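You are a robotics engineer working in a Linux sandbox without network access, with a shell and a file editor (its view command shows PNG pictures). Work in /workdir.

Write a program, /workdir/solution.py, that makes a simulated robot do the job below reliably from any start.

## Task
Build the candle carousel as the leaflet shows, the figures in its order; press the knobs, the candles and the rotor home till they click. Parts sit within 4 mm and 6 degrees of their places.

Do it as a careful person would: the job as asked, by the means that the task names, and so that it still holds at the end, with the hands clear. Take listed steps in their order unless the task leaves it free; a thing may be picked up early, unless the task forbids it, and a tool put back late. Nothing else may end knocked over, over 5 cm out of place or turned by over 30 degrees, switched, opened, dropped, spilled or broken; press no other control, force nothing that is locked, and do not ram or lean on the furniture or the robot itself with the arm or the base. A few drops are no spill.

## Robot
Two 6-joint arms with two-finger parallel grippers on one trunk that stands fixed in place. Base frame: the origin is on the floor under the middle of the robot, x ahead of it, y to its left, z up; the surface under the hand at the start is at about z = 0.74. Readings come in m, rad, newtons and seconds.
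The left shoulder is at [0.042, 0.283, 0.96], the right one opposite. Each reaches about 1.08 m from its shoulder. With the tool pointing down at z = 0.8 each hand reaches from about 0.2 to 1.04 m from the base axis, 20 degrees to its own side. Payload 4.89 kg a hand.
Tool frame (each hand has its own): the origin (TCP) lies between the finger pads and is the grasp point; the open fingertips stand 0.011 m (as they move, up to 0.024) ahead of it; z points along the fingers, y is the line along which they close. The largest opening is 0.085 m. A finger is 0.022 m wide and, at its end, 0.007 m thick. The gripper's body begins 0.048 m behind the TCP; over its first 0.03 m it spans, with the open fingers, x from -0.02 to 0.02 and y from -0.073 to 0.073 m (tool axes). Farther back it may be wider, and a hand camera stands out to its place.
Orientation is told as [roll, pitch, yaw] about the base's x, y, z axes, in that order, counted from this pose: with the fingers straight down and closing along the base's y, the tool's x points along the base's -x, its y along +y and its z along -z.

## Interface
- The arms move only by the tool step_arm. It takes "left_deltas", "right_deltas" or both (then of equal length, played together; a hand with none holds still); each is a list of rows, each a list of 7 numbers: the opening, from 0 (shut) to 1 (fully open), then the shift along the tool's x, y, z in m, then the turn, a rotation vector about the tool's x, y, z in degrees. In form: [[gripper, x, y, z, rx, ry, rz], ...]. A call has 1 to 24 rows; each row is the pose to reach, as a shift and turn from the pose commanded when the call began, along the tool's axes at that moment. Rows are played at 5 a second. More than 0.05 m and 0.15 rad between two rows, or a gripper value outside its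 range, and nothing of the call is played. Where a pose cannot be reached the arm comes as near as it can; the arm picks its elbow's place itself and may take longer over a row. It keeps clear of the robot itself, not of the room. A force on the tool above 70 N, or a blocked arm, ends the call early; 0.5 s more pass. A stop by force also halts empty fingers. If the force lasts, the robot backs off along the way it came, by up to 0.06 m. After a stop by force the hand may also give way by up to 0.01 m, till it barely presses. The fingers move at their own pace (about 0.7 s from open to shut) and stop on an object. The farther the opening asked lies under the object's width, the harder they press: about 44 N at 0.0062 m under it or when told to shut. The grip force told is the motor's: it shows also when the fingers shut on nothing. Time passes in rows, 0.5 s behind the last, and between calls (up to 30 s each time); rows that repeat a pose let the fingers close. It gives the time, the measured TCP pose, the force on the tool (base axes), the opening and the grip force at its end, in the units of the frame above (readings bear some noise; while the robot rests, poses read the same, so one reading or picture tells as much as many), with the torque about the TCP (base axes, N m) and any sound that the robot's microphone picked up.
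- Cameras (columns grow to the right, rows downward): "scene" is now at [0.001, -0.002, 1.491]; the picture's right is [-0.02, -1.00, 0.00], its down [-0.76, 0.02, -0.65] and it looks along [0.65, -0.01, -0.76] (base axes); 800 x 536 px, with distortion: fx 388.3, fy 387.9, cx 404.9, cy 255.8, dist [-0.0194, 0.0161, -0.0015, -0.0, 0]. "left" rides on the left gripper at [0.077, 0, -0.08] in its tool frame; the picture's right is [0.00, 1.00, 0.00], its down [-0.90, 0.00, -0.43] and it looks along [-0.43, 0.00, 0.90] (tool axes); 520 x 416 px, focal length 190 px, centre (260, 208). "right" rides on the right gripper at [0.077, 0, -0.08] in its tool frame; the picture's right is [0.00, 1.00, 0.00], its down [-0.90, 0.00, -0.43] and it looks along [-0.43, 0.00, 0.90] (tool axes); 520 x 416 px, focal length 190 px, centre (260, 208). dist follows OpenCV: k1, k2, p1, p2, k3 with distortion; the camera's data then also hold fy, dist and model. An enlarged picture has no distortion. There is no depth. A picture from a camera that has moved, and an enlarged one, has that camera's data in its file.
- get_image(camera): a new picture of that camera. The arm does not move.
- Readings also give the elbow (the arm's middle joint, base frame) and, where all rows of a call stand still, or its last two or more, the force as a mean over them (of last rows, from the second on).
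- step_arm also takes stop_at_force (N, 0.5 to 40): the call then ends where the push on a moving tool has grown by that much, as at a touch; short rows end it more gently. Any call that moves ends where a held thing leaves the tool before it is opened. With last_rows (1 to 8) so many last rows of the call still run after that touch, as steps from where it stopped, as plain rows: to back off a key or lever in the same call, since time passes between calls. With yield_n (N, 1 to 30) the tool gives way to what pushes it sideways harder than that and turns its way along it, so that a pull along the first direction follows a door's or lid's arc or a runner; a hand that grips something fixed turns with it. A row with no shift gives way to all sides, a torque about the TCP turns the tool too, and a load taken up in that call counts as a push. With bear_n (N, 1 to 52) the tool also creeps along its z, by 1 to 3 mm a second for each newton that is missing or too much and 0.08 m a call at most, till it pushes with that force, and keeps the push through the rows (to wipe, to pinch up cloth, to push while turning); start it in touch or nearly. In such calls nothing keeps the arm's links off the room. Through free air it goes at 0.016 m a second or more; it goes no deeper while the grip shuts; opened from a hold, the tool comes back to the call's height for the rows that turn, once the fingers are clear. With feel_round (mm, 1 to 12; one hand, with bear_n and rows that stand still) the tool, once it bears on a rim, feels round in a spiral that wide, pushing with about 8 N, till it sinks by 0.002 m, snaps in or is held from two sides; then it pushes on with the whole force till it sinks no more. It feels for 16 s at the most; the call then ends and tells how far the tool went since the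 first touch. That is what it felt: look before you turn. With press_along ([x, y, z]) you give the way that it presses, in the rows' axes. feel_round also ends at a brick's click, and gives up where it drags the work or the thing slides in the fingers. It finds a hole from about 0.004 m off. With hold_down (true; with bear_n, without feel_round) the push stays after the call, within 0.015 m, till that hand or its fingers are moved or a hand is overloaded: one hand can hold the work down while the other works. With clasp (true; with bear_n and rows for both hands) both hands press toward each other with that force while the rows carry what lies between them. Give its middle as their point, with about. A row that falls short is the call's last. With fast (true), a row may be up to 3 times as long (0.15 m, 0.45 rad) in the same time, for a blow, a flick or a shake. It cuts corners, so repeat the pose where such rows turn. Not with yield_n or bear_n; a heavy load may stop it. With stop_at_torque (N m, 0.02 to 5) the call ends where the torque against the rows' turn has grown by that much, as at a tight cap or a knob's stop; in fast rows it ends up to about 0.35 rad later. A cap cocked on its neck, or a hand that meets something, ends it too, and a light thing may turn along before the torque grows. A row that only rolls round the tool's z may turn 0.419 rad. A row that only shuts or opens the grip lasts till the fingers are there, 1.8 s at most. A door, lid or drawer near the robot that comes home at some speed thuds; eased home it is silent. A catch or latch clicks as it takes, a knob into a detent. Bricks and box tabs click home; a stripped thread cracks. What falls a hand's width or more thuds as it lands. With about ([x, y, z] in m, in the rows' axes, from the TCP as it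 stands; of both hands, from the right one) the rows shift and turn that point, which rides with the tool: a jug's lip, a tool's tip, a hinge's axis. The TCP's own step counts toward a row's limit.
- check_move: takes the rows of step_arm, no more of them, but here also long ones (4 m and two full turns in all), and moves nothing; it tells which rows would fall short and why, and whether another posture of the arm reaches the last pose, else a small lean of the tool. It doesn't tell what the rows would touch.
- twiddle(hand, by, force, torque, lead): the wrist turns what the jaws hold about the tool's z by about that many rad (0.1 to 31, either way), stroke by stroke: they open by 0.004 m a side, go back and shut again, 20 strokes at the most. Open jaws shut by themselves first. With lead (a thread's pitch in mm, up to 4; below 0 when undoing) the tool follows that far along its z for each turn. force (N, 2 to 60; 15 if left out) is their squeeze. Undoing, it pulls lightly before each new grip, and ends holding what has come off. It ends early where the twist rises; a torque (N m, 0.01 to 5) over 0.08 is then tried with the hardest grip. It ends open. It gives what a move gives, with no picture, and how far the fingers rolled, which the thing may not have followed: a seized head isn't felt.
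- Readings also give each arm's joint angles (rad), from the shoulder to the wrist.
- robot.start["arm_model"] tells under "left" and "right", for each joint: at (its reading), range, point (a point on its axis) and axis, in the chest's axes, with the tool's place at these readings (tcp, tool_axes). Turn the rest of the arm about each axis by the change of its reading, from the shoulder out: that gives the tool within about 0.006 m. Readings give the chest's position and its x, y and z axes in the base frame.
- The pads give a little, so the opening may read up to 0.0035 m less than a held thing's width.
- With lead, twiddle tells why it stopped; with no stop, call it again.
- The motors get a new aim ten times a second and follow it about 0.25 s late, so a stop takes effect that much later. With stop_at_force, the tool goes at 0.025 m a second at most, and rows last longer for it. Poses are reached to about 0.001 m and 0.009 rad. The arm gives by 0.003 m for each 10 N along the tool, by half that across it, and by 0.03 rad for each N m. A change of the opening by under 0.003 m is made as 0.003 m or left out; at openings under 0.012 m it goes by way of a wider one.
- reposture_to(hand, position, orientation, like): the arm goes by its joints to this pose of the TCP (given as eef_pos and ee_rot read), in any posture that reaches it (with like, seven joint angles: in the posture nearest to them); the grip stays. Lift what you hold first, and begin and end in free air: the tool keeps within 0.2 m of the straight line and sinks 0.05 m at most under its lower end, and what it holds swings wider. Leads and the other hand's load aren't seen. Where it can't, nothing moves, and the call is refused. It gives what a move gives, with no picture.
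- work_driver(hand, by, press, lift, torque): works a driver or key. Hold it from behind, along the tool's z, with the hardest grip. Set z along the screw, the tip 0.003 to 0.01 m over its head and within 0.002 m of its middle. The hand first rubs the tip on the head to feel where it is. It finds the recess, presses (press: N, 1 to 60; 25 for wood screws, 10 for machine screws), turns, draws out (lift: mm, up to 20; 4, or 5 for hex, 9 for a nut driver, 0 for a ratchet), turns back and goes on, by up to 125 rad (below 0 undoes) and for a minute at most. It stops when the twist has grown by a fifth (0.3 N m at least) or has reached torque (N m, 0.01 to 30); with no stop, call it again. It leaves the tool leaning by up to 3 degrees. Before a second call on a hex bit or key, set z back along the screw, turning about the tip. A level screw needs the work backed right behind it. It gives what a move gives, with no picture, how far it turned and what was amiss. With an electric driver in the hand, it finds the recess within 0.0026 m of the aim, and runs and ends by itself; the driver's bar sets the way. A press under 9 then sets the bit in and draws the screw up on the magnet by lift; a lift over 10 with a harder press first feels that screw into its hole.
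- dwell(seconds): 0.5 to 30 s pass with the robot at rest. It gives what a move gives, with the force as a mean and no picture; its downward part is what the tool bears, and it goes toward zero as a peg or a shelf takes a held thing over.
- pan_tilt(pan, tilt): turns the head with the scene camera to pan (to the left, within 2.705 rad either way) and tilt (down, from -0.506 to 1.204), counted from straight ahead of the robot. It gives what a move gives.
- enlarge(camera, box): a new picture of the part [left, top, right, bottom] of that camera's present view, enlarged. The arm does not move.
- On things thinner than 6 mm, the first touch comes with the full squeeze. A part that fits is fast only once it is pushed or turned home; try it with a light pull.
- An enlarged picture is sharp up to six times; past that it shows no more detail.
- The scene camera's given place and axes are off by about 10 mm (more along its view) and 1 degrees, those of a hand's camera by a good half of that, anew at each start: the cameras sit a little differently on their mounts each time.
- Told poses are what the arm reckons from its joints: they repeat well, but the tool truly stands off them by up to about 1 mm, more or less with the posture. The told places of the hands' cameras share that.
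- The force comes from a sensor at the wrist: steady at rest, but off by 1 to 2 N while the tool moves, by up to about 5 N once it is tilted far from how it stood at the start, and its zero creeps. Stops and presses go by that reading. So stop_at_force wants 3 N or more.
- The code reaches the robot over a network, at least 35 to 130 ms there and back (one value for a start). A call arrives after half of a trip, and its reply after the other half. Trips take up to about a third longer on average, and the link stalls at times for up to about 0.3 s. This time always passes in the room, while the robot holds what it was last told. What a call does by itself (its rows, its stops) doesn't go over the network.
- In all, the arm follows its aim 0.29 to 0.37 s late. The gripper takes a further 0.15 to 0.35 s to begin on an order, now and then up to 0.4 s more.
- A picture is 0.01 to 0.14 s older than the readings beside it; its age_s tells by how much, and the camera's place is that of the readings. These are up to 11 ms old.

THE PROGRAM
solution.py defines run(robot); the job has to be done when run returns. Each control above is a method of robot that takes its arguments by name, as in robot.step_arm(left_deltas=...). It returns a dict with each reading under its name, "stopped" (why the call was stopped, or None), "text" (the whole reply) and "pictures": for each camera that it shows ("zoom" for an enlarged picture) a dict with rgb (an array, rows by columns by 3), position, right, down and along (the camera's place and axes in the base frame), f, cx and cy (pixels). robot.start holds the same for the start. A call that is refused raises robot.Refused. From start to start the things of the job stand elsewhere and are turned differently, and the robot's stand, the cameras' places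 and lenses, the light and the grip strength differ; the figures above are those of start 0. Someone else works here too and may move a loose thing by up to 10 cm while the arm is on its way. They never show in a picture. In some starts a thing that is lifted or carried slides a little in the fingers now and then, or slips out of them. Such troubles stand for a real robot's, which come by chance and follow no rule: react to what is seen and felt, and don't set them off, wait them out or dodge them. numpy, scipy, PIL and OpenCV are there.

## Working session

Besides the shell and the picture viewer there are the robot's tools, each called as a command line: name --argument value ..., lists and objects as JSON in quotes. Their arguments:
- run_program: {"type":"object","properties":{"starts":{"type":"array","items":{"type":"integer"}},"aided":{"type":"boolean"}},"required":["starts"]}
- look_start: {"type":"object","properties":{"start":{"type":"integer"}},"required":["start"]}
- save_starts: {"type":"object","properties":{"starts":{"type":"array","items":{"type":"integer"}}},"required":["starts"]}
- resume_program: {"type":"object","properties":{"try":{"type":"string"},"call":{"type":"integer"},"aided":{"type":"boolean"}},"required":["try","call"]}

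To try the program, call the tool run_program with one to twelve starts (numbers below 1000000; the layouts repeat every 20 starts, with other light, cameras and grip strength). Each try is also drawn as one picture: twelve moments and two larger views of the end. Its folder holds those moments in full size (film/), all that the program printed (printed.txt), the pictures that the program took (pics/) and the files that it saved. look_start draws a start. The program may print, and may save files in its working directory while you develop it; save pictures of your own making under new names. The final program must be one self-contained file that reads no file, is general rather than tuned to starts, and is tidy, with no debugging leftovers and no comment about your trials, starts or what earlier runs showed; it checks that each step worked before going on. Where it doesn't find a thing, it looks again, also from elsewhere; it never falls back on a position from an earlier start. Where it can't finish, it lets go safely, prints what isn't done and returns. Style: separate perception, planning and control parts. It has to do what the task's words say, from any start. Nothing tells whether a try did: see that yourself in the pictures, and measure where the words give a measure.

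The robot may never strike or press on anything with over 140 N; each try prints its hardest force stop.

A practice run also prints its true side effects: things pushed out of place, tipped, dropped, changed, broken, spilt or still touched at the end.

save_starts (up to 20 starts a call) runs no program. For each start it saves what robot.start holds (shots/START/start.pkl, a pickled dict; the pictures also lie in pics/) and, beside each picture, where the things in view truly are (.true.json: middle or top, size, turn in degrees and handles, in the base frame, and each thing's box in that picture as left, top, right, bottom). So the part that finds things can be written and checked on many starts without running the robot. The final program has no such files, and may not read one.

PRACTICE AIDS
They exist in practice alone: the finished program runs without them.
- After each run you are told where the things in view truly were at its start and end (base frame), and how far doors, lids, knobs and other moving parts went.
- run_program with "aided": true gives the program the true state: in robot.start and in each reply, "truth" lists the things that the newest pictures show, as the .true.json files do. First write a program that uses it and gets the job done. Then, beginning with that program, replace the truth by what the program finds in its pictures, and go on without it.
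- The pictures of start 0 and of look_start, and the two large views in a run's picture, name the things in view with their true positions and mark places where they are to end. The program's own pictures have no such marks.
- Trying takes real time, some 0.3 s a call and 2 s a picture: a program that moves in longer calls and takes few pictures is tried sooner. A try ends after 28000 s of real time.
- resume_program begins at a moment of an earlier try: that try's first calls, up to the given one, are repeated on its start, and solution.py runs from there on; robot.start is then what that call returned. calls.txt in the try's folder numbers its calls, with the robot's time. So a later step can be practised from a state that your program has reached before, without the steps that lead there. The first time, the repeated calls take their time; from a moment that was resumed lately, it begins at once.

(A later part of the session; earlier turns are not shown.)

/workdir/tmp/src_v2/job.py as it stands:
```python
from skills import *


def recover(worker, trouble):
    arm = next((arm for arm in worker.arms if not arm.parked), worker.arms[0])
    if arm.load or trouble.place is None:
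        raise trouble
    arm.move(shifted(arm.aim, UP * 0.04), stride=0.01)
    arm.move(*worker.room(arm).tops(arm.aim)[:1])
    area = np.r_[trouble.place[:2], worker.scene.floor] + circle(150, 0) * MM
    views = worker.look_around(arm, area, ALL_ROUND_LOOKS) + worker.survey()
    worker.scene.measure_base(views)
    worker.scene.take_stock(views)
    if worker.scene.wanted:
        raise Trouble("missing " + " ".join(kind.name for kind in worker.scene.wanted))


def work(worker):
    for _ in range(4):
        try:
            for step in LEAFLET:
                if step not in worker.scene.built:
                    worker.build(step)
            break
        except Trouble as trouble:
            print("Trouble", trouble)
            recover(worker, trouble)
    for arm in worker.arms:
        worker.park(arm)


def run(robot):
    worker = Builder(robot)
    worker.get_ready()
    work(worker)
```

```bash
cd /workdir; cat src/planner.py
```

```text
from kinematics import *
# ======================================================================================
# Planning, part 2: free room and routes.
# ======================================================================================

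LINK_RADIUS = 0.045
WRIST_RADIUS, WRIST_START, WRIST_END = 0.039, -0.096, -0.2
SIGHT_LINE = np.linspace((0.077, 0, -0.08), (0.02, 0, -0.005), 10)
TOUCHING = 0.5 * MM
TRAVEL_ROOM = 12 * MM
DETOURS = ((0.6, 0.1, 1.08), (0.5, 0.25, 1.15), (0.6, 0.1, 1.22), (0.7, 0.3, 1.15))


def rows_along(corners, stride, swing=0.13):
    """Poses from the first corner through the others, at most `stride` m and `swing` rad apart."""
    poses = []
    for start, end in zip(corners, corners[1:]):
        step = inverse(start) @ end
        count = int(max(np.linalg.norm(step[:3, 3]) / stride, np.linalg.norm(turn_vector(step[:3, :3])) / swing)) + 1
        poses += [between(start, end, (k + 1) / count) for k in range(count)]
    return poses


def at_height(pose, height):
    return shifted(pose, UP * (height - pose[2, 3]))


def hand_angles(tool):
    return Rotation.from_matrix(tool[:3, :3] @ tool_axes(0)).as_euler("ZXY")


def righted(tool):
    """A pose somewhat higher, with the fingers straight down."""
    return make_pose(tool[:3, 3] + UP * 0.06, tool_axes(hand_angles(tool)[0]))


def glides(start, end):
    """Straight ways between two tool poses, with the hand turning the short and the long way round."""
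    first, last = hand_angles(start), hand_angles(end)
    short = wrap(last - first)
    for change in (short, short - (np.copysign(2 * np.pi, short[0]), 0, 0)):
        count = int(max(np.linalg.norm((end - start)[:3, 3]) / 0.035, np.linalg.norm(change) / 0.125)) + 1
        yield [make_pose((start + share * (end - start))[:3, 3],
                         Rotation.from_euler("ZXY", first + share * change).as_matrix() @ tool_axes(0))
               for share in np.linspace(0, 1, count + 1)]


class Room:
    """The free room for one arm with a given opening and load (a thing in the tool's frame)."""

    def __init__(self, obstacles, floor, kinematics, opening, load=None):
        self.obstacles, self.floor, self.kinematics = obstacles, floor, kinematics
        blocks, extras = zip(*hand_blocks(round(opening, 3)))
        self.middles, self.halves = np.array([(block.middle, block.half) for block in blocks]).transpose(1, 0, 2)
        self.vertices = np.array([block.vertices for block in blocks])
        self.extras = np.array([*extras, 4 * MM, 15 * MM])
        self.load = None if load is None else load.cloud[::len(load.cloud) // 200 + 1]

    def gaps(self, tool, links, reaching_down):
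        """How far each piece of the hand, the wrist and the arm stays from everything else.

        Fingers that are `reaching_down` may end close over the table or over a thing.
        """
        near = self.obstacles.query_ball_point(transform(tool, (0, 0, -0.085)), 0.15)
        points = np.vstack([self.obstacles.data[near], UP * 9])
        local = transform(inverse(tool), points)
        soles = transform(tool, self.vertices)[..., 2].min(axis=1)
        excess = np.maximum(np.abs(local[:, None] - self.middles) - self.halves, 0)
        distances = np.sqrt(np.einsum("ijk,ijk->ij", excess, excess))
        finger = (self.extras[:-2] == 0) & reaching_down
        distances[finger & (points[:, 2:] < soles - TOUCHING)] = 1
        hand = np.minimum(distances.min(axis=0), np.where(finger, 1, soles - self.floor))
        wrist = np.hypot(np.maximum(np.hypot(*local[:, :2].T) - WRIST_RADIUS, 0),
                         local[:, 2] - np.clip(local[:, 2], WRIST_END, WRIST_START)).min()
        arm = min(self.obstacles.query(links, distance_upper_bound=0.1)[0].min(), links[:, 2].min() - self.floor)
        return np.r_[hand, wrist, arm - LINK_RADIUS]

    def is_blind(self, tool):
        """Whether something stands between the camera and the fingers."""
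        return self.obstacles.query(transform(tool, SIGHT_LINE), distance_upper_bound=9 * MM)[0].min() < np.inf

    def crowding(self, tool):
        """A cost that grows as the arm comes close to things; infinite if it touches or cannot reach."""
        posture = self.kinematics.posture(tool)
        if posture is None:
            return np.inf
        gaps = self.gaps(tool, posture[1], True)
        if gaps.min() < TOUCHING:
            return np.inf
        return np.exp((self.extras - gaps) / (3 * MM)).sum() + 1.5 * self.is_blind(tool)

    def is_roomy(self, tool):
        """Whether the arm and its load stay well clear of everything."""
        posture = self.kinematics.posture(tool)
        if posture is None:
            return False
        if self.load is not None:
            load = transform(tool, self.load)
            gap = min(self.obstacles.query(load, distance_upper_bound=0.05)[0].min(), load[:, 2].min() - self.floor)
            if gap < 1.5 * TRAVEL_ROOM:
                return False
        return np.all(self.gaps(tool, posture[1], False) > TRAVEL_ROOM + self.extras)

    def lookouts(self, tool, rise):
        """The lowest roomy pose at least `rise` over this one, and two beside it for a look from both sides."""
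        for height in tool[2, 3] + rise + np.arange(0, 0.3, 0.015):
            top = at_height(tool, height)
            if self.is_roomy(top):
                for sides in ((-1, 1), (-2, 0), (2, 0)):
                    poses = [shifted(top, side * 0.035 * tool[:3, 1]) for side in sides]
                    if all(self.is_roomy(between(top, pose, share)) for pose in poses for share in (0.5, 1)):
                        return top, poses
        return None

    def tops(self, tool):
        """The roomy poses that are reached by going straight up from this one, which may be among things."""
        shaft = (shifted(tool, UP * rise) for rise in np.arange(0, 0.4, 0.012))
        shaft = itertools.dropwhile(lambda pose: not self.is_roomy(pose), shaft)
        shaft = itertools.takewhile(lambda pose: self.crowding(pose) < np.inf, shaft)
        return list(filter(self.is_roomy, list(shaft)[::3]))

    def glide(self, starts, ends):
        """The lowest straight and roomy way from one of the starts to one of the ends, or None.

        It lingers at both ends, so that the arm cuts no corner.
        """
        for start, end in sorted(itertools.product(starts, ends), key=lambda pair: pair[0][2, 3] + pair[1][2, 3]):
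            for poses in glides(start, end):
                postures = [self.kinematics.posture(pose) for pose in poses]
                if None in postures or np.abs(np.diff([joints for joints, _ in postures], axis=0)).max() > 0.6:
                    continue
                if all(map(self.is_roomy, poses)):
                    return [start, start, *poses, end, end]
        return None

    def route(self, start, goal):
        """Poses that lead up from the start, across and down to the goal, if need be by detours; or None."""
        exits, entries = self.tops(start), self.tops(goal)
        if not (exits and entries):
            return None
        stations = [exits, [righted(exits[0])], [righted(entries[0])], entries]
        stations += [[make_pose((x, self.kinematics.side * y, z), tool_axes(0))] for x, y, z in DETOURS]
        detours = range(4, len(stations))
        leg = functools.cache(lambda first, second: self.glide(stations[first], stations[second]))
        for vias in ((), (1,), (2,), (1, 2), *((k,) for k in detours), *((1, k, 2) for k in detours)):
            pairs = list(zip((0, *vias), (*vias, 3)))
            if all(leg(*pair) for pair in pairs):
                return [*(pose for pair in pairs for pose in leg(*pair)), goal]
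        return None


# ======================================================================================
# Planning, part 3: how to hold a part so that it can be both taken and put in.
# ======================================================================================

GRASP_PLAY = 10 * MM
RELEASE_PLAY = 7 * MM
TIP_ROOM = 1.5 * MM
LOOK_RISE = 0.06
SPINS = np.arange(0, 360, 15) * DEG
HANDY_AREA = np.array([(0.38, -0.4), (0.74, 0.4)])


@dataclass
class Grip:
    """Where a part is held: its width there and the height of the pads' lowest corner on it (mm).

    tilts: the angles (degrees) that the fingers may make with its axis when it stands.
    """
    width: float
    sole: float
    tilts: tuple = (0, 15, 30, -15)

    def tool_pose(self, tilt, inset=None):
        """The tool's pose in the part's frame; the part's axis passes `inset` mm inside that corner."""
        inset = np.interp(abs(tilt), (0, 15, 40), (11, 6, 4)) if inset is None else inset
        axes, side = tool_axes(0, tilt * DEG), np.copysign(1, tilt)
        corner = np.array([-side * inset, 0, self.sole]) * MM
        return make_pose(corner - axes @ (side * 11 * MM, 0, finger_reach(self.width * MM)), axes)


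FIGURE_GRIP = Grip(24, 2, (0, 15, 25, 35, 45, -15, -30))
GRIPS = {BEARING: Grip(20, 8), SPINDLE: Grip(6, 130), TURNTABLE: Grip(17.5, 7.5, (35, 42, 50)),
         GNOME: FIGURE_GRIP, SNOWMAN: FIGURE_GRIP, FIR: FIGURE_GRIP, POST: Grip(16.5, 88),
         CROSSBAR: Grip(24, 2, (0, 15, -15)), KNOB: Grip(18, 2), CANDLE: Grip(14, 34), ROTOR: Grip(16, 24, (0, 15, -15))}


@dataclass(eq=False)
class Grasp:
    """The tool's pose in a part's frame as the fingers shut (`pick`) and once they have it (`hold`)."""
    pick: np.ndarray
    hold: np.ndarray
    width: float
    cost: float


def off_the_table(part, tool, width):
    """A tool pose in the part's frame, drawn back till the open fingers clear the table; and by how much."""
    corners = np.vstack([block.vertices for block, extra in hand_blocks(width + GRASP_PLAY) if not extra])
    world = part.pose @ tool
    sunk = part.cloud[:, 2].min() + TIP_ROOM - transform(world, corners)[:, 2].min()
    back = max(sunk, 0) / max(-world[2, 2], 1e-3)
    return tool @ make_pose(-back * UP), back


def standing_grasps(part):
    """From any side. An upright hand is liked, with the camera on the side that sees the work."""
    grip = GRIPS[part.kind]
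    for tilt, spin in itertools.product(grip.tilts, SPINS):
        hold = upright((0, 0, 0), spin) @ grip.tool_pose(tilt)
        yield Grasp(hold, hold, grip.width * MM, 0.4 * (tilt < 0) + 0.006 * abs(tilt))


def bar_grasps(part):
    """Across the middle of the bar; if the hand leans aside, the bar tips flush with the pads."""
    grip = GRIPS[part.kind]
    for tilt, spin, roll in itertools.product(grip.tilts, (0, np.pi), (0, -4, 4, -8, 8)):
        tipped = make_pose(axes=turn([roll * DEG, 0, 0]))
        pick, _ = off_the_table(part, tipped @ upright((0, 0, 0), spin) @ grip.tool_pose(tilt), grip.width * MM)
        yield Grasp(pick, inverse(tipped) @ pick, grip.width * MM, 0.4 * (tilt < 0) + 0.01 * abs(tilt) + 0.15 * abs(roll))


def lying_grasps(part):
    """Across a part that lies on its side, with the fingers as deep as the table lets them."""
    grip = GRIPS[part.kind]
    for tilt, side, roll in itertools.product((90, 80, 70, 60, 45), (1, -1), (0, -8, 8, -15, 15)):
        tool = grip.tool_pose(side * tilt, 22 * np.cos(tilt * DEG) - (grip.width / 2 - TIP_ROOM / MM))
        hold, back = off_the_table(part, upright((0, 0, 0), (90 - 90 * side + roll) * DEG) @ tool, grip.width * MM)
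        yield Grasp(hold, hold, grip.width * MM, 0.4 * (side < 0) + 0.012 * (90 - tilt) + 0.5 * back / MM)


def endwise_grasps(part):
    """A short part that lies on its side, by its two ends: good only for moving it over the table."""
    for tilt, yaw in itertools.product((0, 15, 30, -15, -30), (-np.pi / 2, np.pi / 2)):
        axes = tool_axes(heading(part.pose[:3, 2]) + yaw, tilt * DEG)
        hold, _ = off_the_table(part, inverse(part.pose) @ make_pose(part.middle, axes), part.kind.height)
        yield Grasp(hold, hold, part.kind.height, 0.5 + 0.02 * abs(tilt))


def grasps_of(part):
    if part.kind is CROSSBAR:
        return list(bar_grasps(part))
    return list(lying_grasps(part) if lies(part.pose) else standing_grasps(part))


@dataclass(eq=False)
class Transfer:
    """A way to take a part somewhere: by which arm, held how, and to which pose."""
    arm: object
    grasp: Grasp
    goal: np.ndarray
    cost: float


class TransferPlanner:
    """Weighs the ways of moving one part by how near the arm comes to things at either end."""

    def __init__(self, arms, scene, part):
        self.arms, self.scene, self.part = arms, scene, part
        self.before, self.after = scene.obstacles(), scene.obstacles(part)
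        self.close_by = scene.obstacles(part, sway=part.kind not in (TURNTABLE, CROSSBAR))
        self.known = {}

    def room(self, arm, opening, hold=None):
        """The room on the way to the part, or, given how it is held, on the way with it."""
        load = None if hold is None else Thing(self.part.kind, inverse(hold))
        return Room(self.after if load else self.before, self.scene.floor, arm.kinematics, opening, load)

    def crowding(self, arm, tool, opening):
        key = (arm, opening, (tool.round(4) + 0.0).tobytes())
            failures = sum(np.linalg.norm(offset(pose, tool) / np.repeat((0.03, 0.4), 3)) < 1 for pose in arm.failed_at)
            self.known[key] = Room(self.close_by, self.scene.floor, arm.kinematics, opening).crowding(tool) + 2 * failures

    def shaft(self, arm, tool, opening, rise, hold=None):
        """The lookout over a pose, and what the way down from there adds to the pose's crowding."""
        key = (arm, opening, (tool.round(4) + 0.0).tobytes(), rise)
            top, _ = self.room(arm, opening, hold).lookouts(tool, rise) or (None, None)
            self.known[key] = top, np.inf
            if top is not None:
                way = top[2, 3] - tool[2, 3]
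                worst = max(self.crowding(arm, shifted(tool, UP * up), opening) for up in np.arange(0, way, 0.012))
                self.known[key] = top, worst - self.crowding(arm, tool, opening) + 2 * way

    def options(self, grasps, goals):
        for arm, grasp in itertools.product(self.arms, grasps):
            pick = self.part.pose @ grasp.pick
            taking = 0 if arm.load else grasp.cost + arm.effort + self.crowding(arm, pick, grasp.width + GRASP_PLAY)
            for goal in goals if taking < np.inf else ():
                place = goal @ grasp.hold
                swing = np.arccos(np.clip((np.sum(pick[:3, :3] * place[:3, :3]) - 1) / 2, -1, 1))
                cost = taking + self.crowding(arm, place, grasp.width + RELEASE_PLAY) + 0.12 * swing
                if cost < np.inf:
                    yield Transfer(arm, grasp, goal, cost)

    def best(self, grasps, goals, rise):
        """The best transfer with a clear route, coming in at least `rise` over one of the goals; or None."""
        best, routes_left = None, 25
        for option in sorted(self.options(grasps, goals), key=lambda option: option.cost):
            if not routes_left or best and best.cost < option.cost + 0.6:
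                break
            arm, grasp, pick = option.arm, option.grasp, self.part.pose @ option.grasp.pick
            opening = grasp.width + GRASP_PLAY
            above_pick, taking = (pick, 0) if arm.load else self.shaft(arm, pick, opening, LOOK_RISE)
            above_goal, leaving = self.shaft(arm, option.goal @ grasp.hold, grasp.width + RELEASE_PLAY, rise, grasp.hold)
            option.cost += taking + leaving
            if option.cost < (best.cost if best else np.inf):
                routes_left -= 1
                if (self.room(arm, grasp.width, grasp.hold).route(pick, above_goal)
                        and (arm.load or self.room(arm, opening).route(arm.aim, above_pick))):
                    best = option
        return best

    def grasps(self, endwise=False):
        """The grasps to choose from: just the present one if the part is in a hand."""
        arm = self.arms[0]
        if arm.load:
            return [Grasp(inverse(arm.load.pose), inverse(arm.load.pose), arm.width, 0.0)]
        endwise = endwise and lies(self.part.pose) and self.part.kind in (KNOB, BEARING)
        return grasps_of(self.part) + (list(endwise_grasps(self.part)) if endwise else [])

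    def to_seat(self, step):
        seat, period = self.scene.seat(step), {TURNTABLE: 4, CROSSBAR: 12, ROTOR: 3}.get(step.kind, 1)
        goals = [seat @ upright((0, 0, 0), yaw) for yaw in SPINS[::period]]
        return self.best(self.grasps(), goals, rise_for(step))

    def to_open_place(self):
        """A transfer to the place on the table that has the most room."""
        places, kind = self.scene.places, self.part.kind
        places = places[np.all((places[:, :2] > HANDY_AREA[0]) & (places[:, :2] < HANDY_AREA[1]), axis=1)]
        room = np.minimum(cKDTree(self.after.data[:, :2]).query(places[:, :2])[0], max(kind.radius, kind.height / 2) + 0.11)
        place = places[np.argmax(room - 0.05 * np.linalg.norm(places - self.part.middle, axis=1))]
        goals = [upright(place, yaw) @ rest for yaw in SPINS for rest in rests_like(self.part)]
        return self.best(self.grasps(endwise=True), goals, LOOK_RISE)

    def onto_top(self):
        """An arm, and the pose in which its shut fingertips rest on the part's top; or None."""
        top = transform(self.part.pose, UP * (self.part.kind.height + finger_reach(0)))
        options = itertools.product(self.arms, (make_pose(top, tool_axes(yaw)) for yaw in SPINS))
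        costs = [(self.crowding(arm, tool, 0) + arm.effort, arm, tool) for arm, tool in options]
        for cost, arm, tool in sorted(costs, key=lambda option: option[0]):
            if cost < np.inf and self.room(arm, 0).route(arm.aim, shifted(tool, UP * 0.02)):
                return arm, tool
        return None


def rise_for(step):
    """How high over its seat a part is brought for a look."""
    return step.depth * MM + 0.04


def rests_like(part):
    """How a part may be set down on the table, with its middle over the origin."""
    stands = lean_of(part.pose) < 45 * DEG and part.kind not in (SPINDLE, POST, CANDLE)
    if stands or part.kind.symmetry:
        return [np.eye(4)]
    spin = heading(-part.pose[2, :2])
    return [lying_pose(part.kind) @ upright((0, 0, 0), -spin)]


# ======================================================================================
# Planning, part 4: the way down onto a seat.
# ======================================================================================

CROSSBAR_DIP = 2.5 * DEG


def gates_of(scene, step):
    """Where a part meets a tip or a mouth on its way down, as (pose, its own point there); and where it ends.

    The crossbar comes down aslant, so that it meets one post after the other.
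    """
    seat, foot = scene.seat(step), np.zeros(3)
    if step.kind not in (TURNTABLE, CROSSBAR):
        return [(seat @ upright(UP * step.depth * MM), foot)], seat
    spindle = scene.built[SPINDLE_STEP]
    tip = transform(spindle.pose, UP * SPINDLE.height)
    if step.kind is TURNTABLE:
        seat = upright(spindle.pose[:3, 3] + np.array(step.place) * MM, heading(seat[:3, 0]))
        return [(make_pose(tip, seat[:3, :3]), foot), (at_height(seat, tip[2] - 0.02), foot)], seat
    first, second = (transform(scene.built[post].pose, UP * POST.height) for post in POST_STEPS)
    seat = at_height(upright((first + second) / 2, heading(first - second)), seat[2, 3])
    aslant, holes = seat[:3, :3] @ turn([0, CROSSBAR_DIP, 0]), np.c_[SOCKET_PLACES, (0, 0)] * MM
    return [(make_pose(top - aslant @ hole, aslant), hole) for top, hole in zip((tip, first, second), (foot, *holes))], seat


class HoleSearch:
    """Where to aim next, given where a hole was expected and the spots at which a part did not go in."""

    SPOTS = table_grid(np.array([(-4, -4), (4.1, 4.1)]) * MM, 0.25 * MM, 0).reshape(-1, 3)

    def __init__(self, expected):
        self.spots = self.SPOTS + expected
        self.odds = np.exp(-np.linalg.norm(self.SPOTS, axis=1) / MM)

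    def caught_from(self, spots):
        return np.exp(-(np.linalg.norm((spots[..., None, :] - self.spots)[..., :2], axis=-1) / (0.85 * MM)) ** 4)

    def rule_out(self, spot):
        self.odds *= 1 - 0.9 * self.caught_from(spot)

    def best_spot(self):
        return self.spots[np.argmax(self.caught_from(self.spots) @ self.odds)]
```

```bash
cd /workdir; cat src/skills.py src/job.py; cat tmp/dev.py; cat mk build.py
```

```text
from arm import *
# ======================================================================================
# Control, part 2: getting about and looking.
# ======================================================================================

SURVEY_HEIGHT = 1.15
SURVEY_STOPS = ((0.47, 0.36, -20, 0), (0.76, 0.36, 5, 10), (0.80, 0.08, 30, 12), (0.62, 0.15, 75, 0), (0.50, 0.05, 15, 0))
SURVEY_BOXES = ([20, 0, 307, 230], [213, 0, 500, 230])
PARKING_PLACE = np.array([0.38, 0.62, 1.2])

# Ways to look at a spot: the hand's yaw and tilt (degrees), and where the spot is from the camera (m, tool axes).
CALIBRATION_LOOKS = ((-60, 20, (-0.03, 0, 0.2)), (0, 0, (-0.025, 0, 0.17)), (0, 35, (-0.035, 0, 0.24)),
                     (60, 10, (-0.025, 0, 0.17)), (120, 20, (-0.03, 0, 0.2)))
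INSPECTION_LOOKS = ((-70, 25, (-0.04, 0, 0.26)), (-10, 40, (-0.04, 0, 0.26)), (50, 35, (-0.04, 0, 0.26)),
                    (110, 25, (-0.04, 0, 0.26)), (0, -20, (0.04, 0, 0.26)))
ALL_ROUND_LOOKS = ((0, 30, (-0.04, 0, 0.28)), (0, 0, (-0.04, 0.17, 0.25)), (0, -15, (0.05, 0, 0.27)),
                   (0, 0, (-0.04, -0.17, 0.25)))


class Lookout:
    """Moves the arms through the room, one at a time, and keeps the scene up to date."""

    def __init__(self, robot):
        self.arms = [Arm(robot, "right"), Arm(robot, "left")]
        self.scene = None

    def room(self, arm):
        opening = arm.width if arm.load else arm.opening
        return Room(self.scene.obstacles(), self.scene.floor, arm.kinematics, opening, arm.load)

    def travel(self, arm, goal):
        for other in self.arms:
            if other is not arm:
                self.park(other)
        route = self.room(arm).route(arm.aim, goal)
        if route is None:
            raise Trouble("there is no clear route")
        arm.parked = False
        arm.move(*route)

    def park(self, arm):
        if not arm.parked:
            place = make_pose(PARKING_PLACE * (1, arm.kinematics.side, 1), tool_axes(0))
            route = self.room(arm).route(arm.aim, place) if self.scene else None
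            arm.move(*(route or [at_height(arm.aim, max(SURVEY_HEIGHT, arm.aim[2, 3]))] * 3 + [place]))
            arm.parked = True

    def survey(self, shift=(0, 0, 0)):
        """Views that cover the table, from high above it."""
        views = []
        for arm, other in (self.arms[::-1], self.arms):
            self.park(other)
            if self.scene:
                self.park(arm)
            arm.opening, arm.parked, side = FULL_OPENING, False, arm.kinematics.side
            arm.move(at_height(arm.aim, max(SURVEY_HEIGHT, arm.aim[2, 3])))
            for x, y, yaw, tilt in SURVEY_STOPS:
                arm.move(make_pose(np.array([x, side * y, SURVEY_HEIGHT]) + shift, tool_axes(side * yaw * DEG, tilt * DEG)))
                views += [arm.view(box) for box in SURVEY_BOXES]
        return views

    def look_around(self, arm, points, looks):
        """Views of some points from several sides, each from as near as there is room."""
        views, middle = [], (points.min(axis=0) + points.max(axis=0)) / 2
        if not arm.load:
            arm.set_fingers(FULL_OPENING)
        room = self.room(arm)
        for yaw, tilt, sight in looks:
            axes = tool_axes(-arm.kinematics.side * yaw * DEG, tilt * DEG)
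            for scale in np.arange(1, 2, 0.15):
                tool = make_pose(middle - axes @ (arm.camera.mount[:3, 3] + scale * np.array(sight)), axes)
                if room.is_roomy(tool) and room.route(arm.aim, tool):
                    self.travel(arm, tool)
                    views.append(arm.look_at(points, 5 * MM))
                    break
        return views

    def look_over(self, arm, tool, rise, *sights):
        """Goes to the lookout over a tool pose; gives it, and views of each (points, room) from both its sides."""
        lookouts = self.room(arm).lookouts(tool, rise)
        if lookouts is None:
            raise Trouble("there is no room to look")
        top, (first, second) = lookouts
        self.travel(arm, first)
        views = [arm.look_at(*sight) for sight in sights]
        arm.move(second)
        return top, views + [arm.look_at(*sight) for sight in sights]

    def get_ready(self):
        """Finds the base and the parts, and the true mounts of both cameras."""
        views = self.survey()
        base = find_base([arm.camera for arm in self.arms], views)
        if base is None:
            raise Trouble("the base was not found")
        self.scene = Scene(base)
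        self.scene.take_stock(views)
        for arm in self.arms:
            seen = recalibrate(self.look_around(arm, base.cloud, CALIBRATION_LOOKS), base)
            self.scene.move(None, seen.pose)

    def measure_build(self, steps, views):
        """Measures the base and the parts of these steps; those must be found where they were built in."""
        if self.scene.measure_base(views) is False:
            raise Trouble("the base is not where it was", self.scene.base.middle)
        for step in steps:
            if self.scene.measure_built(step, views) is False:
                raise Trouble(f"the {step.kind.name} is not where it was put", self.scene.base.middle)


# ======================================================================================
# Control, part 3: taking parts and putting them in.
# ======================================================================================

AWKWARD = 3.0
TOUCH_FORCE, SEAT_FORCE, GRIP_PRESS_FORCE, TOP_PRESS_FORCE = 4, 6, 30, 50
HOVER, HOPS = 2.5 * MM, 16


def supports_of(step):
    """The steps whose parts show where this step's part has to go."""
    if step.kind is CROSSBAR:
        return [SPINDLE_STEP, *POST_STEPS]
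    return [SPINDLE_STEP, TURNTABLE_STEP] if step.host is TURNTABLE_STEP else [step.host] * bool(step.host)


def tool_for(arm, pose, goal, height=0.0):
    """The tool's pose with its load this high over a pose, and turned about its axis to be most like `goal`."""
    spin = heading((inverse(pose) @ goal)[:3, 0])
    if arm.load.kind is CROSSBAR:
        spin -= wrap(spin, np.pi)
    return pose @ upright(UP * height, spin) @ inverse(arm.load.pose)


class Builder(Lookout):
    def build(self, step):
        """Does one step of the leaflet, or what is left of it, and checks the result."""
        if step not in self.scene.built:
            transfer = self.fetch(step)
            self.put_in(transfer.arm, step, transfer.goal)
            self.check(transfer.arm, step)
        if step.clicks and step not in self.scene.pressed:
            self.check(self.press_from_above(step), step)

    # ---- taking and setting down

    def fetch(self, step):
        """Gets a part for this step into a hand, held so that it can be put in; gives the way to its seat."""
        for _ in range(8):
            arm = next((arm for arm in self.arms if arm.load), None)
            if arm:
                transfer = arm.load.kind is step.kind and TransferPlanner([arm], self.scene, arm.carried).to_seat(step)
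                if transfer:
                    return transfer
                self.put_away(arm)
            part = next((part for part in self.scene.loose if part.kind is step.kind), None)
            if part is None:
                raise Trouble(f"no {step.kind.name} was found", self.scene.base.middle)
            transfer, to_seat = self.plan(part, step)
            if self.take(part, transfer) and not to_seat:
                self.set_down(transfer.arm, transfer.goal)
        raise Trouble(f"the {step.kind.name} could not be taken")

    def plan(self, part, step):
        """Takes a part straight to its seat, or first to an open place if it is awkward to get at."""
        planner = TransferPlanner(self.arms, self.scene, part)
        direct = planner.to_seat(step)
        if direct and direct.cost < AWKWARD:
            return direct, True
        staging = planner.to_open_place()
        if staging and (direct is None or staging.cost < direct.cost - 1):
            return staging, False
        if direct is None:
            raise Trouble(f"there is no way to get at the {part.kind.name}", part.middle)
        return direct, True

    def take(self, part, transfer):
        """Looks at a part from close by and takes it; tells False if it lies too far off for this transfer."""
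        scene, arm, grasp = self.scene, transfer.arm, transfer.grasp
        arm.opening = grasp.width + GRASP_PLAY
        top, views = self.look_over(arm, part.pose @ grasp.pick, LOOK_RISE, (part.cloud, 12 * MM))
        others = scene.near(part.middle, 0.2, part)
        seen = measure_resting(part, views, others)
        if seen.quality < SEEN:
            part.quality = 0
            raise Trouble(f"the {part.kind.name} is not where it was", part.middle)
        moved, part.pose = drift(part.kind, part.pose, seen.pose), seen.pose
        if moved > 4 * MM:
            return False
        pick = part.pose @ grasp.pick
        arm.move(at_height(pick, top[2, 3]))
        if not arm.feel(pick, 5 * MM, TOUCH_FORCE):
            arm.failed_at.append(pick)
            raise Trouble("the fingers met something", part.middle)
        last_view = arm.look_at(part.cloud, 5 * MM)
        if fit(part, [last_view], table_freedom(part, MM), others=others).quality < 0.6 * seen.quality:
            raise Trouble(f"the {part.kind.name} has been moved", part.middle)
        part.pose = fit(part, [*views, last_view], table_freedom(part, MM), others=others).pose
        self.grip(arm, part, grasp)
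        arm.feel(shifted(arm.aim, UP * 0.025), 5 * MM, 12)
        return True

    def grip(self, arm, part, grasp):
        arm.set_fingers(0)
        if abs(arm.width - grasp.width) > 3.5 * MM:
            arm.failed_at.append(arm.aim)
            arm.set_fingers(grasp.width + GRASP_PLAY)
            raise Trouble(f"the fingers missed the {part.kind.name}", part.middle)
        self.scene.loose.remove(part)
        arm.load_width = arm.width
        pads = transform(inverse(part.pose) @ arm.pose, UP * 15 * MM)
        held = Thing(part.kind, inverse(arm.pose) @ part.pose)
        arm.load = Thing(part.kind, settled_in_hand(held, UP * np.clip(pads[2], 0, part.kind.height)))
        arm.load = measure_gripped(arm.load, arm.look_at(arm.carried.cloud, 5 * MM, through_load=True))
        arm.taken_from = arm.carried.pose

    def check_load(self, arm):
        """Looks whether the part has slid in the fingers, and allows for it; tells by how much."""
        before = arm.load
        arm.load = measure_held(before, arm.look_at(arm.carried.cloud, 10 * MM, through_load=True))
        return drift(before.kind, before.pose, arm.load.pose)

    def let_go(self, arm, push=0.0):
        """Eases off till the arm gives by `push` at most, opens a little and draws off; gives the part as it was left."""
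        arm.play([at_height(arm.aim, max(arm.aim[2, 3], arm.pose[2, 3] - push))])
        part, arm.load = arm.carried, None
        arm.set_fingers(arm.width + RELEASE_PLAY)
        arm.move(shifted(arm.aim, -0.06 * arm.aim[:3, 2] if part.kind is TURNTABLE else UP * 0.03), stride=0.01)
        return part

    def set_down(self, arm, goal):
        self.travel(arm, shifted(goal @ inverse(arm.load.pose), UP * LOOK_RISE))
        self.check_load(arm)
        tool = goal @ inverse(arm.load.pose)
        arm.move(shifted(tool, UP * 0.03))
        arm.feel(shifted(tool, UP * 4 * MM), 5 * MM, TOUCH_FORCE)
        arm.feel(shifted(tool, -UP * 3 * MM), 1 * MM, TOUCH_FORCE)
        self.scene.loose.insert(0, self.let_go(arm))

    def put_away(self, arm):
        """Sets the load down in an open place, or else where it was taken from."""
        transfer = TransferPlanner([arm], self.scene, arm.carried).to_open_place()
        self.set_down(arm, transfer.goal if transfer else arm.taken_from)

    # ---- putting in

    def put_in(self, arm, step, goal):
        """Brings the held part over its seat, turned like `goal`, and lowers it home."""
        scene = self.scene
        gates, seat = gates_of(scene, step)
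        top, views = self.look_over(arm, goal @ inverse(arm.load.pose), rise_for(step), (scene.build_cloud, 5 * MM),
                                    (transform(*gates[0])[None], 25 * MM))
        self.measure_build(supports_of(step), views)
        near = tool_for(arm, gates_of(scene, step)[0][0][0], goal, 0.015)
        arm.move(at_height(near, top[2, 3]), near, stride=0.02)
        if self.check_load(arm) > 3 * MM:
            raise Trouble(f"the {step.kind.name} slid in the fingers")
        if step.host is TURNTABLE_STEP:
            scene.measure_built(step.host, [*views, arm.look_at(scene.built[step.host].cloud, 5 * MM)])
        gates, seat = gates_of(scene, step)
        arm.clicked, aside = False, np.zeros(3)
        for gate, point in gates:
            aside = self.thread(arm, step, goal, gate, point, aside)
        seat = shifted(seat, aside)
        if step.host is TURNTABLE_STEP:
            arm.feel(tool_for(arm, seat, goal, 0.7 * MM), 1 * MM, TOUCH_FORCE)
        elif arm.feel(tool_for(arm, seat, goal, 3 * MM), 3 * MM, SEAT_FORCE):
            arm.feel(tool_for(arm, seat, goal, -4 * MM), 1 * MM, SEAT_FORCE)
        if step.clicks:
            self.press(arm, GRIP_PRESS_FORCE, 2 * MM)
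        if (inverse(seat) @ arm.carried.pose)[2, 3] > min(0.6 * step.depth, 8) * MM:
            arm.failed_at.append(arm.aim)
            raise Trouble(f"the {step.kind.name} does not go down", scene.base.middle)
        scene.built[step] = self.let_go(arm, 3 * MM * step.clicks)
        if step.clicks and arm.clicked:
            scene.pressed[step] = True

    def thread(self, arm, step, goal, gate, point, expected):
        """Feels a point of the part past a tip or a mouth, trying aside if it catches; gives how far aside."""
        search = HoleSearch(expected)
        for _ in range(HOPS):
            aside = search.best_spot()
            above = tool_for(arm, shifted(gate, aside), goal, HOVER)
            if arm.feel(above, 3 * MM, TOUCH_FORCE):
                arm.steady(above, transform(arm.load.pose, point))
                before = self.host_height(arm, step)
                if arm.sink(-gate[:3, 2] * (HOVER + 3.5 * MM), 4) and before - self.host_height(arm, step) < 2 * MM:
                    return aside
            search.rule_out(transform(arm.carried.pose, point) - transform(gate, point))
            arm.play([at_height(arm.aim, above[2, 3] + 0.5 * MM)])
            if step.kind is CROSSBAR:
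                self.check_load(arm)
        arm.failed_at.append(arm.aim)
        raise Trouble(f"the {step.kind.name} does not go in", self.scene.base.middle)

    def host_height(self, arm, step):
        """The turntable gives way to a push too light to be felt, so its height is watched; other hosts are firm."""
        if step.host is not TURNTABLE_STEP:
            return 0.0
        turntable = self.scene.built[TURNTABLE_STEP]
        view = arm.look_at(turntable.cloud, 5 * MM)
        return peg_height(turntable, np.array(step.place) * MM, view, self.scene.near(turntable.middle, 0.15, turntable))

    def press(self, arm, force, travel):
        """Pushes straight down, a little harder each time, till it clicks or that force or travel is reached."""
        lowest = arm.pose[2, 3] - travel
        for _ in range(20):
            if arm.clicked or arm.force[2] > force or arm.pose[2, 3] < lowest:
                return
            arm.play(rows_along([arm.aim, shifted(arm.aim, -UP * 1.5 * MM)], 1.01 * MM))

    def press_from_above(self, step):
        """Presses a part home with the shut fingertips; gives the arm that did it."""
        found = TransferPlanner(self.arms, self.scene, self.scene.built[step]).onto_top()
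        if found is None:
            raise Trouble(f"there is no room to press the {step.kind.name}", self.scene.base.middle)
        arm, tool = found
        arm.opening, arm.clicked = 0.0, False
        self.travel(arm, shifted(tool, UP * 0.02))
        arm.feel(shifted(tool, -UP * 4 * MM), 2 * MM, TOUCH_FORCE)
        self.press(arm, TOP_PRESS_FORCE, 10 * MM)
        self.scene.pressed[step] = arm.clicked
        arm.move(shifted(tool, UP * 0.015), stride=0.01)
        return arm

    def check(self, arm, step):
        """Looks whether the part of this step is home."""
        scene = self.scene
        _, views = self.look_over(arm, arm.aim, 0.025, (scene.build_cloud, 5 * MM), (scene.built[step].cloud, 10 * MM))
        self.measure_build([each for each in supports_of(step) if each is not BEARING_STEP], views)
        if not (scene.measure_built(step, views, proud=True) and scene.is_home(step)):
            raise Trouble(f"the {step.kind.name} is not home", scene.base.middle)
        scene.settle(step)
from skills import *
# ======================================================================================
# The job: the leaflet step by step, with a fresh look at everything whenever a step fails.
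# ======================================================================================

TRIES_PER_STEP = 7


class Job(Builder):
    @property
    def working_arm(self):
        return max(self.arms, key=lambda arm: (bool(arm.load), not arm.parked))

    def draw_back(self, arm):
        """Takes the hand, with its load, slowly up and out of the work."""
        for top in self.room(arm).tops(arm.aim)[:1]:
            if top[2, 3] > arm.aim[2, 3]:
                arm.feel(top, 5 * MM, 15)

    def inspect(self, arm):
        """Looks at the build from all round and strikes the steps whose parts are not home; gives the views."""
        views = self.look_around(arm, self.scene.build_cloud, INSPECTION_LOOKS)
        self.scene.review_build(views)
        return views

    def recover(self, trouble):
        arm, scene = self.working_arm, self.scene
        self.draw_back(arm)
        views = []
        if trouble.place is not None:
            area = np.r_[trouble.place[:2], scene.floor] + circle(150, 0) * MM
            views = self.look_around(arm, area, ALL_ROUND_LOOKS)
            views += self.inspect(arm)
        if views and not arm.load:
            scene.take_stock(views + self.survey())

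    def work(self):
        """Builds till an inspection finds all parts home, or till a step has failed too often."""
        failures, trouble = Counter(), None
        while max(failures.values(), default=0) < TRIES_PER_STEP:
            try:
                if trouble:
                    self.recover(trouble)
                trouble = None
                while self.scene.open_steps:
                    self.build(self.scene.open_steps[0])
                self.inspect(self.working_arm)
                if not self.scene.open_steps:
                    return
                raise Trouble("not all parts are home", self.scene.base.middle)
            except Trouble as newest:
                print(f"Trouble: {newest}.")
                failures[next(iter(self.scene.open_steps), None)] += 1
                trouble = newest

    def finish(self):
        for arm in self.arms:
            if arm.load:
                self.put_away(arm)
            self.park(arm)


def run(robot):
    job = Job(robot)
    job.get_ready()
    job.work()
    job.finish()
# ---- development footer (never in the final file)
import pickle, sys, time, traceback, io
np.set_printoptions(precision=1,suppress=True,linewidth=200)
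DEV=dict(resume=None,stop=None,verbose=True)
KINDS={k.name:k for k in list(globals().values()) if isinstance(k,Kind)}
class Proxy:
    def __init__(s,robot,n=0): s._r=robot; s.n=n; s.start=robot.start; s.Refused=robot.Refused; s.log=[]; s.last=None; s.pics={}
    def __getattr__(s,name):
        f=getattr(s._r,name)
        def call(**kw):
            r=f(**kw); s.n+=1; s.last=r
            for p in r.get('pictures',{}).values(): p['n']=s.n; s.pics[s.n]=cv2.imencode('.jpg',p['rgb'][...,::-1],[cv2.IMWRITE_JPEG_QUALITY,98,cv2.IMWRITE_JPEG_SAMPLING_FACTOR,cv2.IMWRITE_JPEG_SAMPLING_FACTOR_444])[1]
            s.log.append((s.n,name,kw,{k:({c:{a:b for a,b in p.items() if a!='rgb'} for c,p in v.items()} if k=='pictures' else v) for k,v in r.items()}))
            if name not in('enlarge','get_image'):
                odd=[l for l in r['text'].split('\n') if not l.startswith(('t:','left_','right_','chest','head pan','left joints','right joints'))]
                odd=[l for l in odd if 'by as much as was asked' not in l]
                if odd: say('  !',' | '.join(odd)[:400])
            return r
        return call
PX=[None]; FITS=[]
def say(*a): print('[%d]'%PX[0].n,*a)
class P_(pickle.Pickler):
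    def persistent_id(s,o):
        if isinstance(o,Proxy): return 'robot'
        if isinstance(o,Kind): return 'k'+o.name
        if isinstance(o,Step): return 's%d'%LEAFLET.index(o)
        if isinstance(o,type) and globals().get(o.__name__) is o: return 'c'+o.__name__
class U_(pickle.Unpickler):
    def persistent_load(s,p): return PX[0] if p=='robot' else KINDS[p[1:]] if p[0]=='k' else LEAFLET[int(p[1:])] if p[0]=='s' else globals()[p[1:]]
def dvec(a,b): return np.r_[(b[:3,3]-a[:3,3])*1000,turn_vector(b[:3,:3]@a[:3,:3].T)/DEG]
def eul(T):
    a=Rotation.from_matrix(T[:3,:3]@tool_axes(0)).as_euler('ZXY')/DEG; return '%.0f/%.0f/%.0f'%(a[0],-a[2],a[1])
_vinit=View.__init__
def vinit(s,picture,camera,opening,load=None):
    _vinit(s,picture,camera,opening,load); s.rec=dict(n=picture.get('n'),pic={k:v for k,v in picture.items() if k!='rgb'},opening=opening,load=load and (load.kind.name,load.pose))
View.__init__=vinit
def vrec(v): return dict(v.rec,mount=v.camera.mount,corr=v.camera.correction.copy(),tone=v.camera.table_tone)
_fit=fit
def fit(thing,views,freedom,start=None,slack=1.5*MM,others=()):
    r=_fit(thing,views,freedom,start,slack,others); who=sys._getframe(1).f_code.co_name
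    if who=='measure_seated': thing=sys._getframe(1).f_locals['part']
    if len(views)<15 and who!='recalibrate' and sys._getframe(2).f_code.co_name!='<genexpr>':
        FITS.append(dict(n=PX[0].n,who=who,kind=thing.kind.name,prior=thing.pose,start=start,pose=r.pose,q=r.quality,freedom=freedom,slack=slack,views=[vrec(v) for v in views],others=[(o.kind.name,o.pose) for o in others]))
        if DEV['verbose']: say('  fit#%d'%(len(FITS)-1),who,thing.kind.name,'q%.2f'%r.quality,dvec(thing.pose,r.pose))
    return r
_cal=calibrate
def calibrate(views,base,*a):
    r=_cal(views,base,*a); camera=views[0].camera
    if len(views)<10:
        FITS.append(dict(n=PX[0].n,who='cal',kind='base',prior=base.pose,pose=r.pose,q=r.quality,views=[vrec(v) for v in views],others=[]))
        say('  cal',len(views),'q%.2f'%r.quality,dvec(base.pose,r.pose),dvec(np.eye(4),camera.correction))
    return r
def wrap_method(cls,name,before=None,after=None):
    f=getattr(cls,name)
    def g(s,*a,**k):
        if before: before(s,*a,**k)
        r=f(s,*a,**k)
        if after: after(s,r,*a,**k)
        return r
    setattr(cls,name,g)
def where(s): return (inverse(W[0].scene.base.pose)@s.carried.pose)[:3,3]*1000
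wrap_method(Arm,'sink',after=lambda s,r,*a:say('  sink',r,'F',s.force,'part',where(s)))
def after_play(s,r,poses,**o):
    if DEV['verbose'] and s.load and (o.get('stop_at_force')==6 or not r) or sys._getframe(2).f_code.co_name=='press':
        h=vis(s.pose)
        if s.load and W[0].scene: h=(inverse(W[0].scene.base.pose)@s.carried.pose)[:3,3]*1000
        say('  play',len(poses),o.get('stop_at_force',''),r,'F',s.force,'w%.1f'%(s.width*1000),'err',dvec(s.aim,s.pose)[:3],'part',h)
wrap_method(Arm,'play',after=after_play)
wrap_method(Builder,'plan',after=lambda s,r,part,*a:say(' plan',part.kind.name,r[0].arm.name,'pick',eul(part.pose@r[0].grasp.pick),'place',eul(r[0].goal@r[0].grasp.hold),'cost %.1f'%r[0].cost,'' if r[1] else 'STAGING'))
class Halt(BaseException): pass
def before_build(s,step):
    i=LEAFLET.index(step); say('STEP',i,step.kind.name,'t=%.0f'%PX[0].last['t'] if PX[0].last and 't' in PX[0].last else '')
    with open('state_%d.pkl'%i,'wb') as f: P_(f).dump((PX[0].n,s))
    if DEV['stop']==i: raise Halt
wrap_method(Builder,'build',before=before_build,after=lambda s,r,step:say(' built',step.kind.name,dvec(np.eye(4),inverse(s.scene.seat(step))@s.scene.built[step].pose)[:3],'lean %.1f'%(lean_of(s.scene.built[step].pose)/DEG)))
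W=[None]
wrap_method(Builder,'host_height',after=lambda s,r,*a:r and say('  peg height %.1f'%((r-s.scene.base.pose[2,3])*1000)))
_open=Scene.open_steps.fget
Scene.open_steps=property(lambda s:[x for x in _open(s) if DEV.get('only') is None or LEAFLET.index(x) in DEV['only']])
def vis(T): return (inverse(W[0].scene.base.pose)@T)[:3,3]*1000
wrap_method(Scene,'is_home',after=lambda s,r,step:say('  home' if r else '  NOT HOME',step.kind.name,dvec(np.eye(4),inverse(s.seat(step))@s.built[step].pose)))
wrap_method(Scene,'undo',before=lambda s,step:say('  UNDO',step.kind.name))
wrap_method(Builder,'press_from_above',after=lambda s,r,step:say('  TOP PRESS',step.kind.name,r.clicked))
NREC=[0]
def before_recover(s,trouble):
    NREC[0]+=1
    with open('state_r%d.pkl'%NREC[0],'wb') as f: P_(f).dump((PX[0].n,s))
    if NREC[0]>DEV.get('maxrec',99): raise Halt
def after_recover(s,r,trouble):
    say(' recovered; loose:',[(t.kind.name,(t.middle*1000).round().tolist(),round(lean_of(t.pose)/DEG)) for t in s.scene.loose if t not in s.scene.racked],'WANTED' if s.scene.wanted and not s.working_arm.load else '',[k.name for k in s.scene.wanted])
    if DEV.get('halt_lost') and s.scene.wanted and not s.working_arm.load: raise Halt
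wrap_method(Job,'recover',before=before_recover,after=after_recover)
STOCK=[]
def before_stock(s,views,*a):
    STOCK.append(1)
    with open('stock_%d.pkl'%len(STOCK),'wb') as f: P_(f).dump((PX[0].n,(s,[vrec(v) for v in views])))
wrap_method(Scene,'take_stock',before=before_stock)
wrap_method(Builder,'__init__',after=lambda s,r,*a:W.__setitem__(0,s))
_run=run
def run(robot):
    PX[0]=px=Proxy(robot); t0=time.time(); out=sys.stdout; sys.stdout=buf=io.StringIO()
    try:
        if DEV['resume']:
            d,i=DEV['resume']; px.n,w=U_(open('/workdir/runs/%s/state_%d.pkl'%(d,i),'rb')).load(); W[0]=w
            w.work(); w.finish()
        else: _run(px)
    except Halt: pass
    except Exception:
        print(traceback.format_exc()[-DEV.get('tb',300):]); P_(open('state_err.pkl','wb')).dump((px.n,W[0]))
    if PX[0].last: print('END t=%.0f'%max(e[3].get('t',0) for e in px.log), 'open',[x.kind.name for x in W[0].scene.open_steps] if W[0].scene else None)
    sys.stdout=out; print(''.join(l for l in buf.getvalue().splitlines(True) if any(w in l for w in DEV.get('keys',('!','Trouble','Error','Not done','NOT'))))[-700:]); open('full.txt','w').write(buf.getvalue())
    print('real %.0f s, calls %d'%(time.time()-t0,px.n))
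    pickle.dump(dict(log=px.log,pics=px.pics,fits=FITS,start={k:v for k,v in px.start.items() if k!='pictures'}),open('log.pkl','wb'))
#!/bin/bash
# ./mk [python overrides]: dev build
cd /workdir; echo "$1" > tmp/over.py; python build.py tmp/dev.py tmp/over.py && python -c "import ast;ast.parse(open('solution.py').read())"
"""python build.py [extra files...]: joins src/*.py (and dev files) into solution.py"""
import sys,re,os
ORDER=['geometry','shapes','parts','leaflet','vision','search','fallen','scene','kinematics','planner','arm','skills','job']
out=[]
for f in [f'src/{m}.py' for m in ORDER]+sys.argv[1:]:
    if not os.path.exists(f): continue
    t=open(f).read()
    t=re.sub(r'^from (%s) import \*\n'%'|'.join(ORDER),'',t,flags=re.M)
    out.append(t.strip('\n')+'\n')
open('solution.py','w').write('\n\n'.join(out))
print(sum(o.count('\n') for o in out),'lines')
```

```bash
cd /workdir; ls runs | tail -20; grep -n "STEP" runs/022_start26/full.txt; awk '/STEP 15/,0' runs/022_start26/full.txt | head -70
```

```text
014_start6
014_start9
015_start2
015_start3
015_start6
015_start9
016_start6
017_start6
018_start6
018_start9
019_start0
019_start2
020_start6
020_start9
021_start6
021_start9
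022_start20
022_start21
022_start23
022_start26
3:[57] STEP 0 bearing 
20:[92] STEP 1 spindle 
38:[126] STEP 2 turntable 
58:[168] STEP 3 gnome 
100:[264] STEP 4 snowman 
122:[303] STEP 5 fir 
144:[341] STEP 6 post 
161:[376] STEP 7 post 
178:[413] STEP 8 crossbar 
275:[556] STEP 8 crossbar 
295:[594] STEP 9 knob 
317:[639] STEP 10 knob 
338:[679] STEP 11 candle 
365:[743] STEP 12 candle 
390:[799] STEP 13 candle 
412:[840] STEP 14 candle 
437:[892] STEP 15 rotor 
493:[985] STEP 15 rotor 
505:[1002] STEP 15 rotor t=1305
[892] STEP 15 rotor 
[892]  plan rotor right pick 75/-0/0 place 76/0/1 cost 0.2 
[896]   fit#245 sharpen rotor q0.91 [ 0.5  0.9 -0.4  0.   0.  -0.3]
[896]   fit#246 measure_resting rotor q0.91 [ 0.  0. -0. -0. -0. -0.]
[899]   fit#247 take rotor q0.93 [-0.3  0.1  0.3 -0.  -0.   0.1]
[899]   fit#248 take rotor q0.90 [-0.1  0.   0.1 -0.  -0.   0. ]
[901]   fit#249 measure_gripped rotor q0.94 [-0.5 -0.5  0.  -0.   0.1 -0.2]
[908]   fit#250 sharpen base q0.97 [ 0.1 -0.1  0.3  0.  -0.   0.1]
[908]   fit#251 measure_seated spindle q0.84 [ 0.3 -0.1  0.   0.5  0.6 -0. ]
[910]   fit#252 refined rotor q0.87 [ 0.  -0.   0.  -0.  -0.1  0. ]
[910]   fit#253 refined rotor q0.88 [-0.  -0.2  0.4 -0.  -0.   0.1]
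[915]   sink True F [ 0.  -0.2 -0.3] part [  2.1  -1.7 194.4]
[916]   play 3 6 True F [-0.5  0.4  1.6] w15.5 err [ 0.1 -0.   1. ] part [  2.3  -1.4 187.4]
[917]   play 7 6 False F [-0.3  0.2  0.9] w15.5 err [ 0.6  0.3 -0. ] part [  2.8  -1.1 187.4]
[918]   play 2  True F [-0.6 -0.1  3.9] w15.5 err [0.6 0.3 1.3] part [  2.8  -1.1 187.2]
[919]   play 2  True F [ 0.1 -0.3  6.9] w15.5 err [-0.   0.1  2.7] part [  2.4  -1.3 187.1]
[920]   play 2  True F [-0.4 -0.3  8.9] w15.5 err [0.8 0.3 4.1] part [  3.   -1.1 187. ]
[921]   ! heard: snap
[921]   play 2  True F [-0.6 -0.2  8.8] w15.5 err [ 0.6 -0.1  5. ] part [  2.9  -1.5 186.4]
[930]   fit#254 sharpen base q0.97 [-0.2  0.   0.1  0.  -0.   0.1]
[930]   fit#255 measure_seated rotor q0.86 [-0.4  0.   0.5  0.5  0.6 -0.1]
[930]   NOT HOME rotor [ 2.2 -1.7  3.3  0.5  0.4 -0.5]
Trouble: the rotor is not home.
[950]   fit#256 sharpen base q0.94 [-0.1 -0.6 -0.1 -0.   0.  -0.1]
[950]   fit#257 measure_seated spindle q0.94 [ 0.7  0.  -0.   1.1  0.6  0. ]
[950]   home spindle [ 0.7 -0.  -0.   1.1  0.6  0. ]
[950]   fit#258 measure_seated turntable q0.80 [ 0.7 -0.4  0.6  1.7 -0.7  0.1]
[950]   home turntable [ 0.3  0.1  0.6 -1.1 -0.9 85. ]
[950]   fit#259 measure_seated gnome q0.88 [ 1.  -1.2  1.6  1.3  1.3  0. ]
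[950]   home gnome [ -1.1  -0.9   1.6   1.    0.  -90.1]
[950]   fit#260 measure_seated snowman q0.82 [-1.1 -1.1  2.  -0.6  1.   0. ]
[950]   home snowman [-0.5  0.6  2.   0.5 -0.4 89.3]
[950]   fit#261 measure_seated fir q0.78 [ 0.6  0.2  0.3  0.9 -0.3  0. ]
[950]   home fir [   1.7   -0.3    0.3    1.8   -0.9 -165.2]
[950]   fit#262 measure_seated post q0.82 [0.3 0.1 0.  1.1 0.1 0. ]
[950]   home post [ 0.8  0.1  0.1 -0.2 -0.5 90. ]
[950]   fit#263 measure_seated post q0.88 [-0.5  0.2  0.   0.4  0.1  0. ]
[950]   home post [ 0.3  0.4  0.   0.2 -0.4 89.8]
[950]   fit#264 measure_seated crossbar q0.85 [ 0.4 -0.6 -0.8  1.1  0.   0.3]
[950]   home crossbar [   0.9   -0.2   -0.8   -0.2    0.1 -179.7]
[950]   fit#265 measure_seated knob q0.90 [ 0.2  1.6 -1.1  0.6 -0.1  0. ]
[950]   home knob [ 1.2 -0.6 -1.1 -0.2 -1.1 44.9]
[950]   fit#266 measure_seated knob q0.89 [ 0.1  1.3 -0.9  1.2  0.2  0. ]
[950]   home knob [  0.8  -0.1  -0.9  -1.4  -0.4 179.9]
[950]   fit#267 measure_seated candle q0.92 [ 0.   0.2  0.6 -0.1 -0.  -0. ]
[950]   home candle [  0.2  -0.1   0.6  -0.5   0.5 149.9]
[950]   fit#268 measure_seated candle q0.93 [-0.   0.   0.3  0.1  0.3  0. ]
[950]   home candle [ -0.1   0.2   0.3  -0.    0.  120. ]
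[950]   fit#269 measure_seated candle q0.94 [-0.2 -0.7  0.5  0.   0.1  0. ]
[950]   home candle [ 0.3 -0.   0.5  0.  -0.2 90.1]
[950]   fit#270 measure_seated candle q0.92 [-0.2 -0.1  0.1 -0.1  0.2  0. ]
[950]   home candle [ 0.   0.3  0.1  0.3 -0.1 89.8]
[950]   fit#271 measure_seated rotor q0.84 [ 0.2 -0.   0.2 -0.7 -0.5 -0.4]
[950]   NOT HOME rotor [-0.1  1.3  3.4 -0.2 -0.1 -0.1]
[950]   UNDO rotor
[985]  recovered; loose: [('rotor', [498.0, -98.0, 947.0], 1)]  []
[985] STEP 15 rotor 
[985]  plan rotor right pick 91/1/1 place 91/1/1 cost 0.2 
[989]   fit#272 sharpen rotor q0.82 [ 0.2 -0.3 -0.  -0.   0.  -0.2]
[989]   fit#273 measure_resting rotor q0.82 [-0. -0.  0. -0. -0. -0.]
[992]   fit#274 take rotor q0.86 [ 0.1  0.2 -0.1  0.  -0.   0.1]
[992]   fit#275 take rotor q0.83 [ 0.   0.1 -0.   0.  -0.   0. ]
[994]   fit#276 measure_gripped rotor q0.86 [-0.3 -0.8 -0.  -0.   0.1 -0. ]
[1001]   fit#277 sharpen base q0.37 [ 0.1 -0.1  1.   0.   0.  -0. ]
Trouble: the base is not where it was.
[1002]   ! heard: pop
Trouble: the arm did not arrive.
[1002]  recovered; loose: []  ['rotor']
[1002] STEP 15 rotor t=1305
[1008]   fit#278 sharpen base q0.19 [-0.3  0.5  0.2  0.  -0.   0.1]
```

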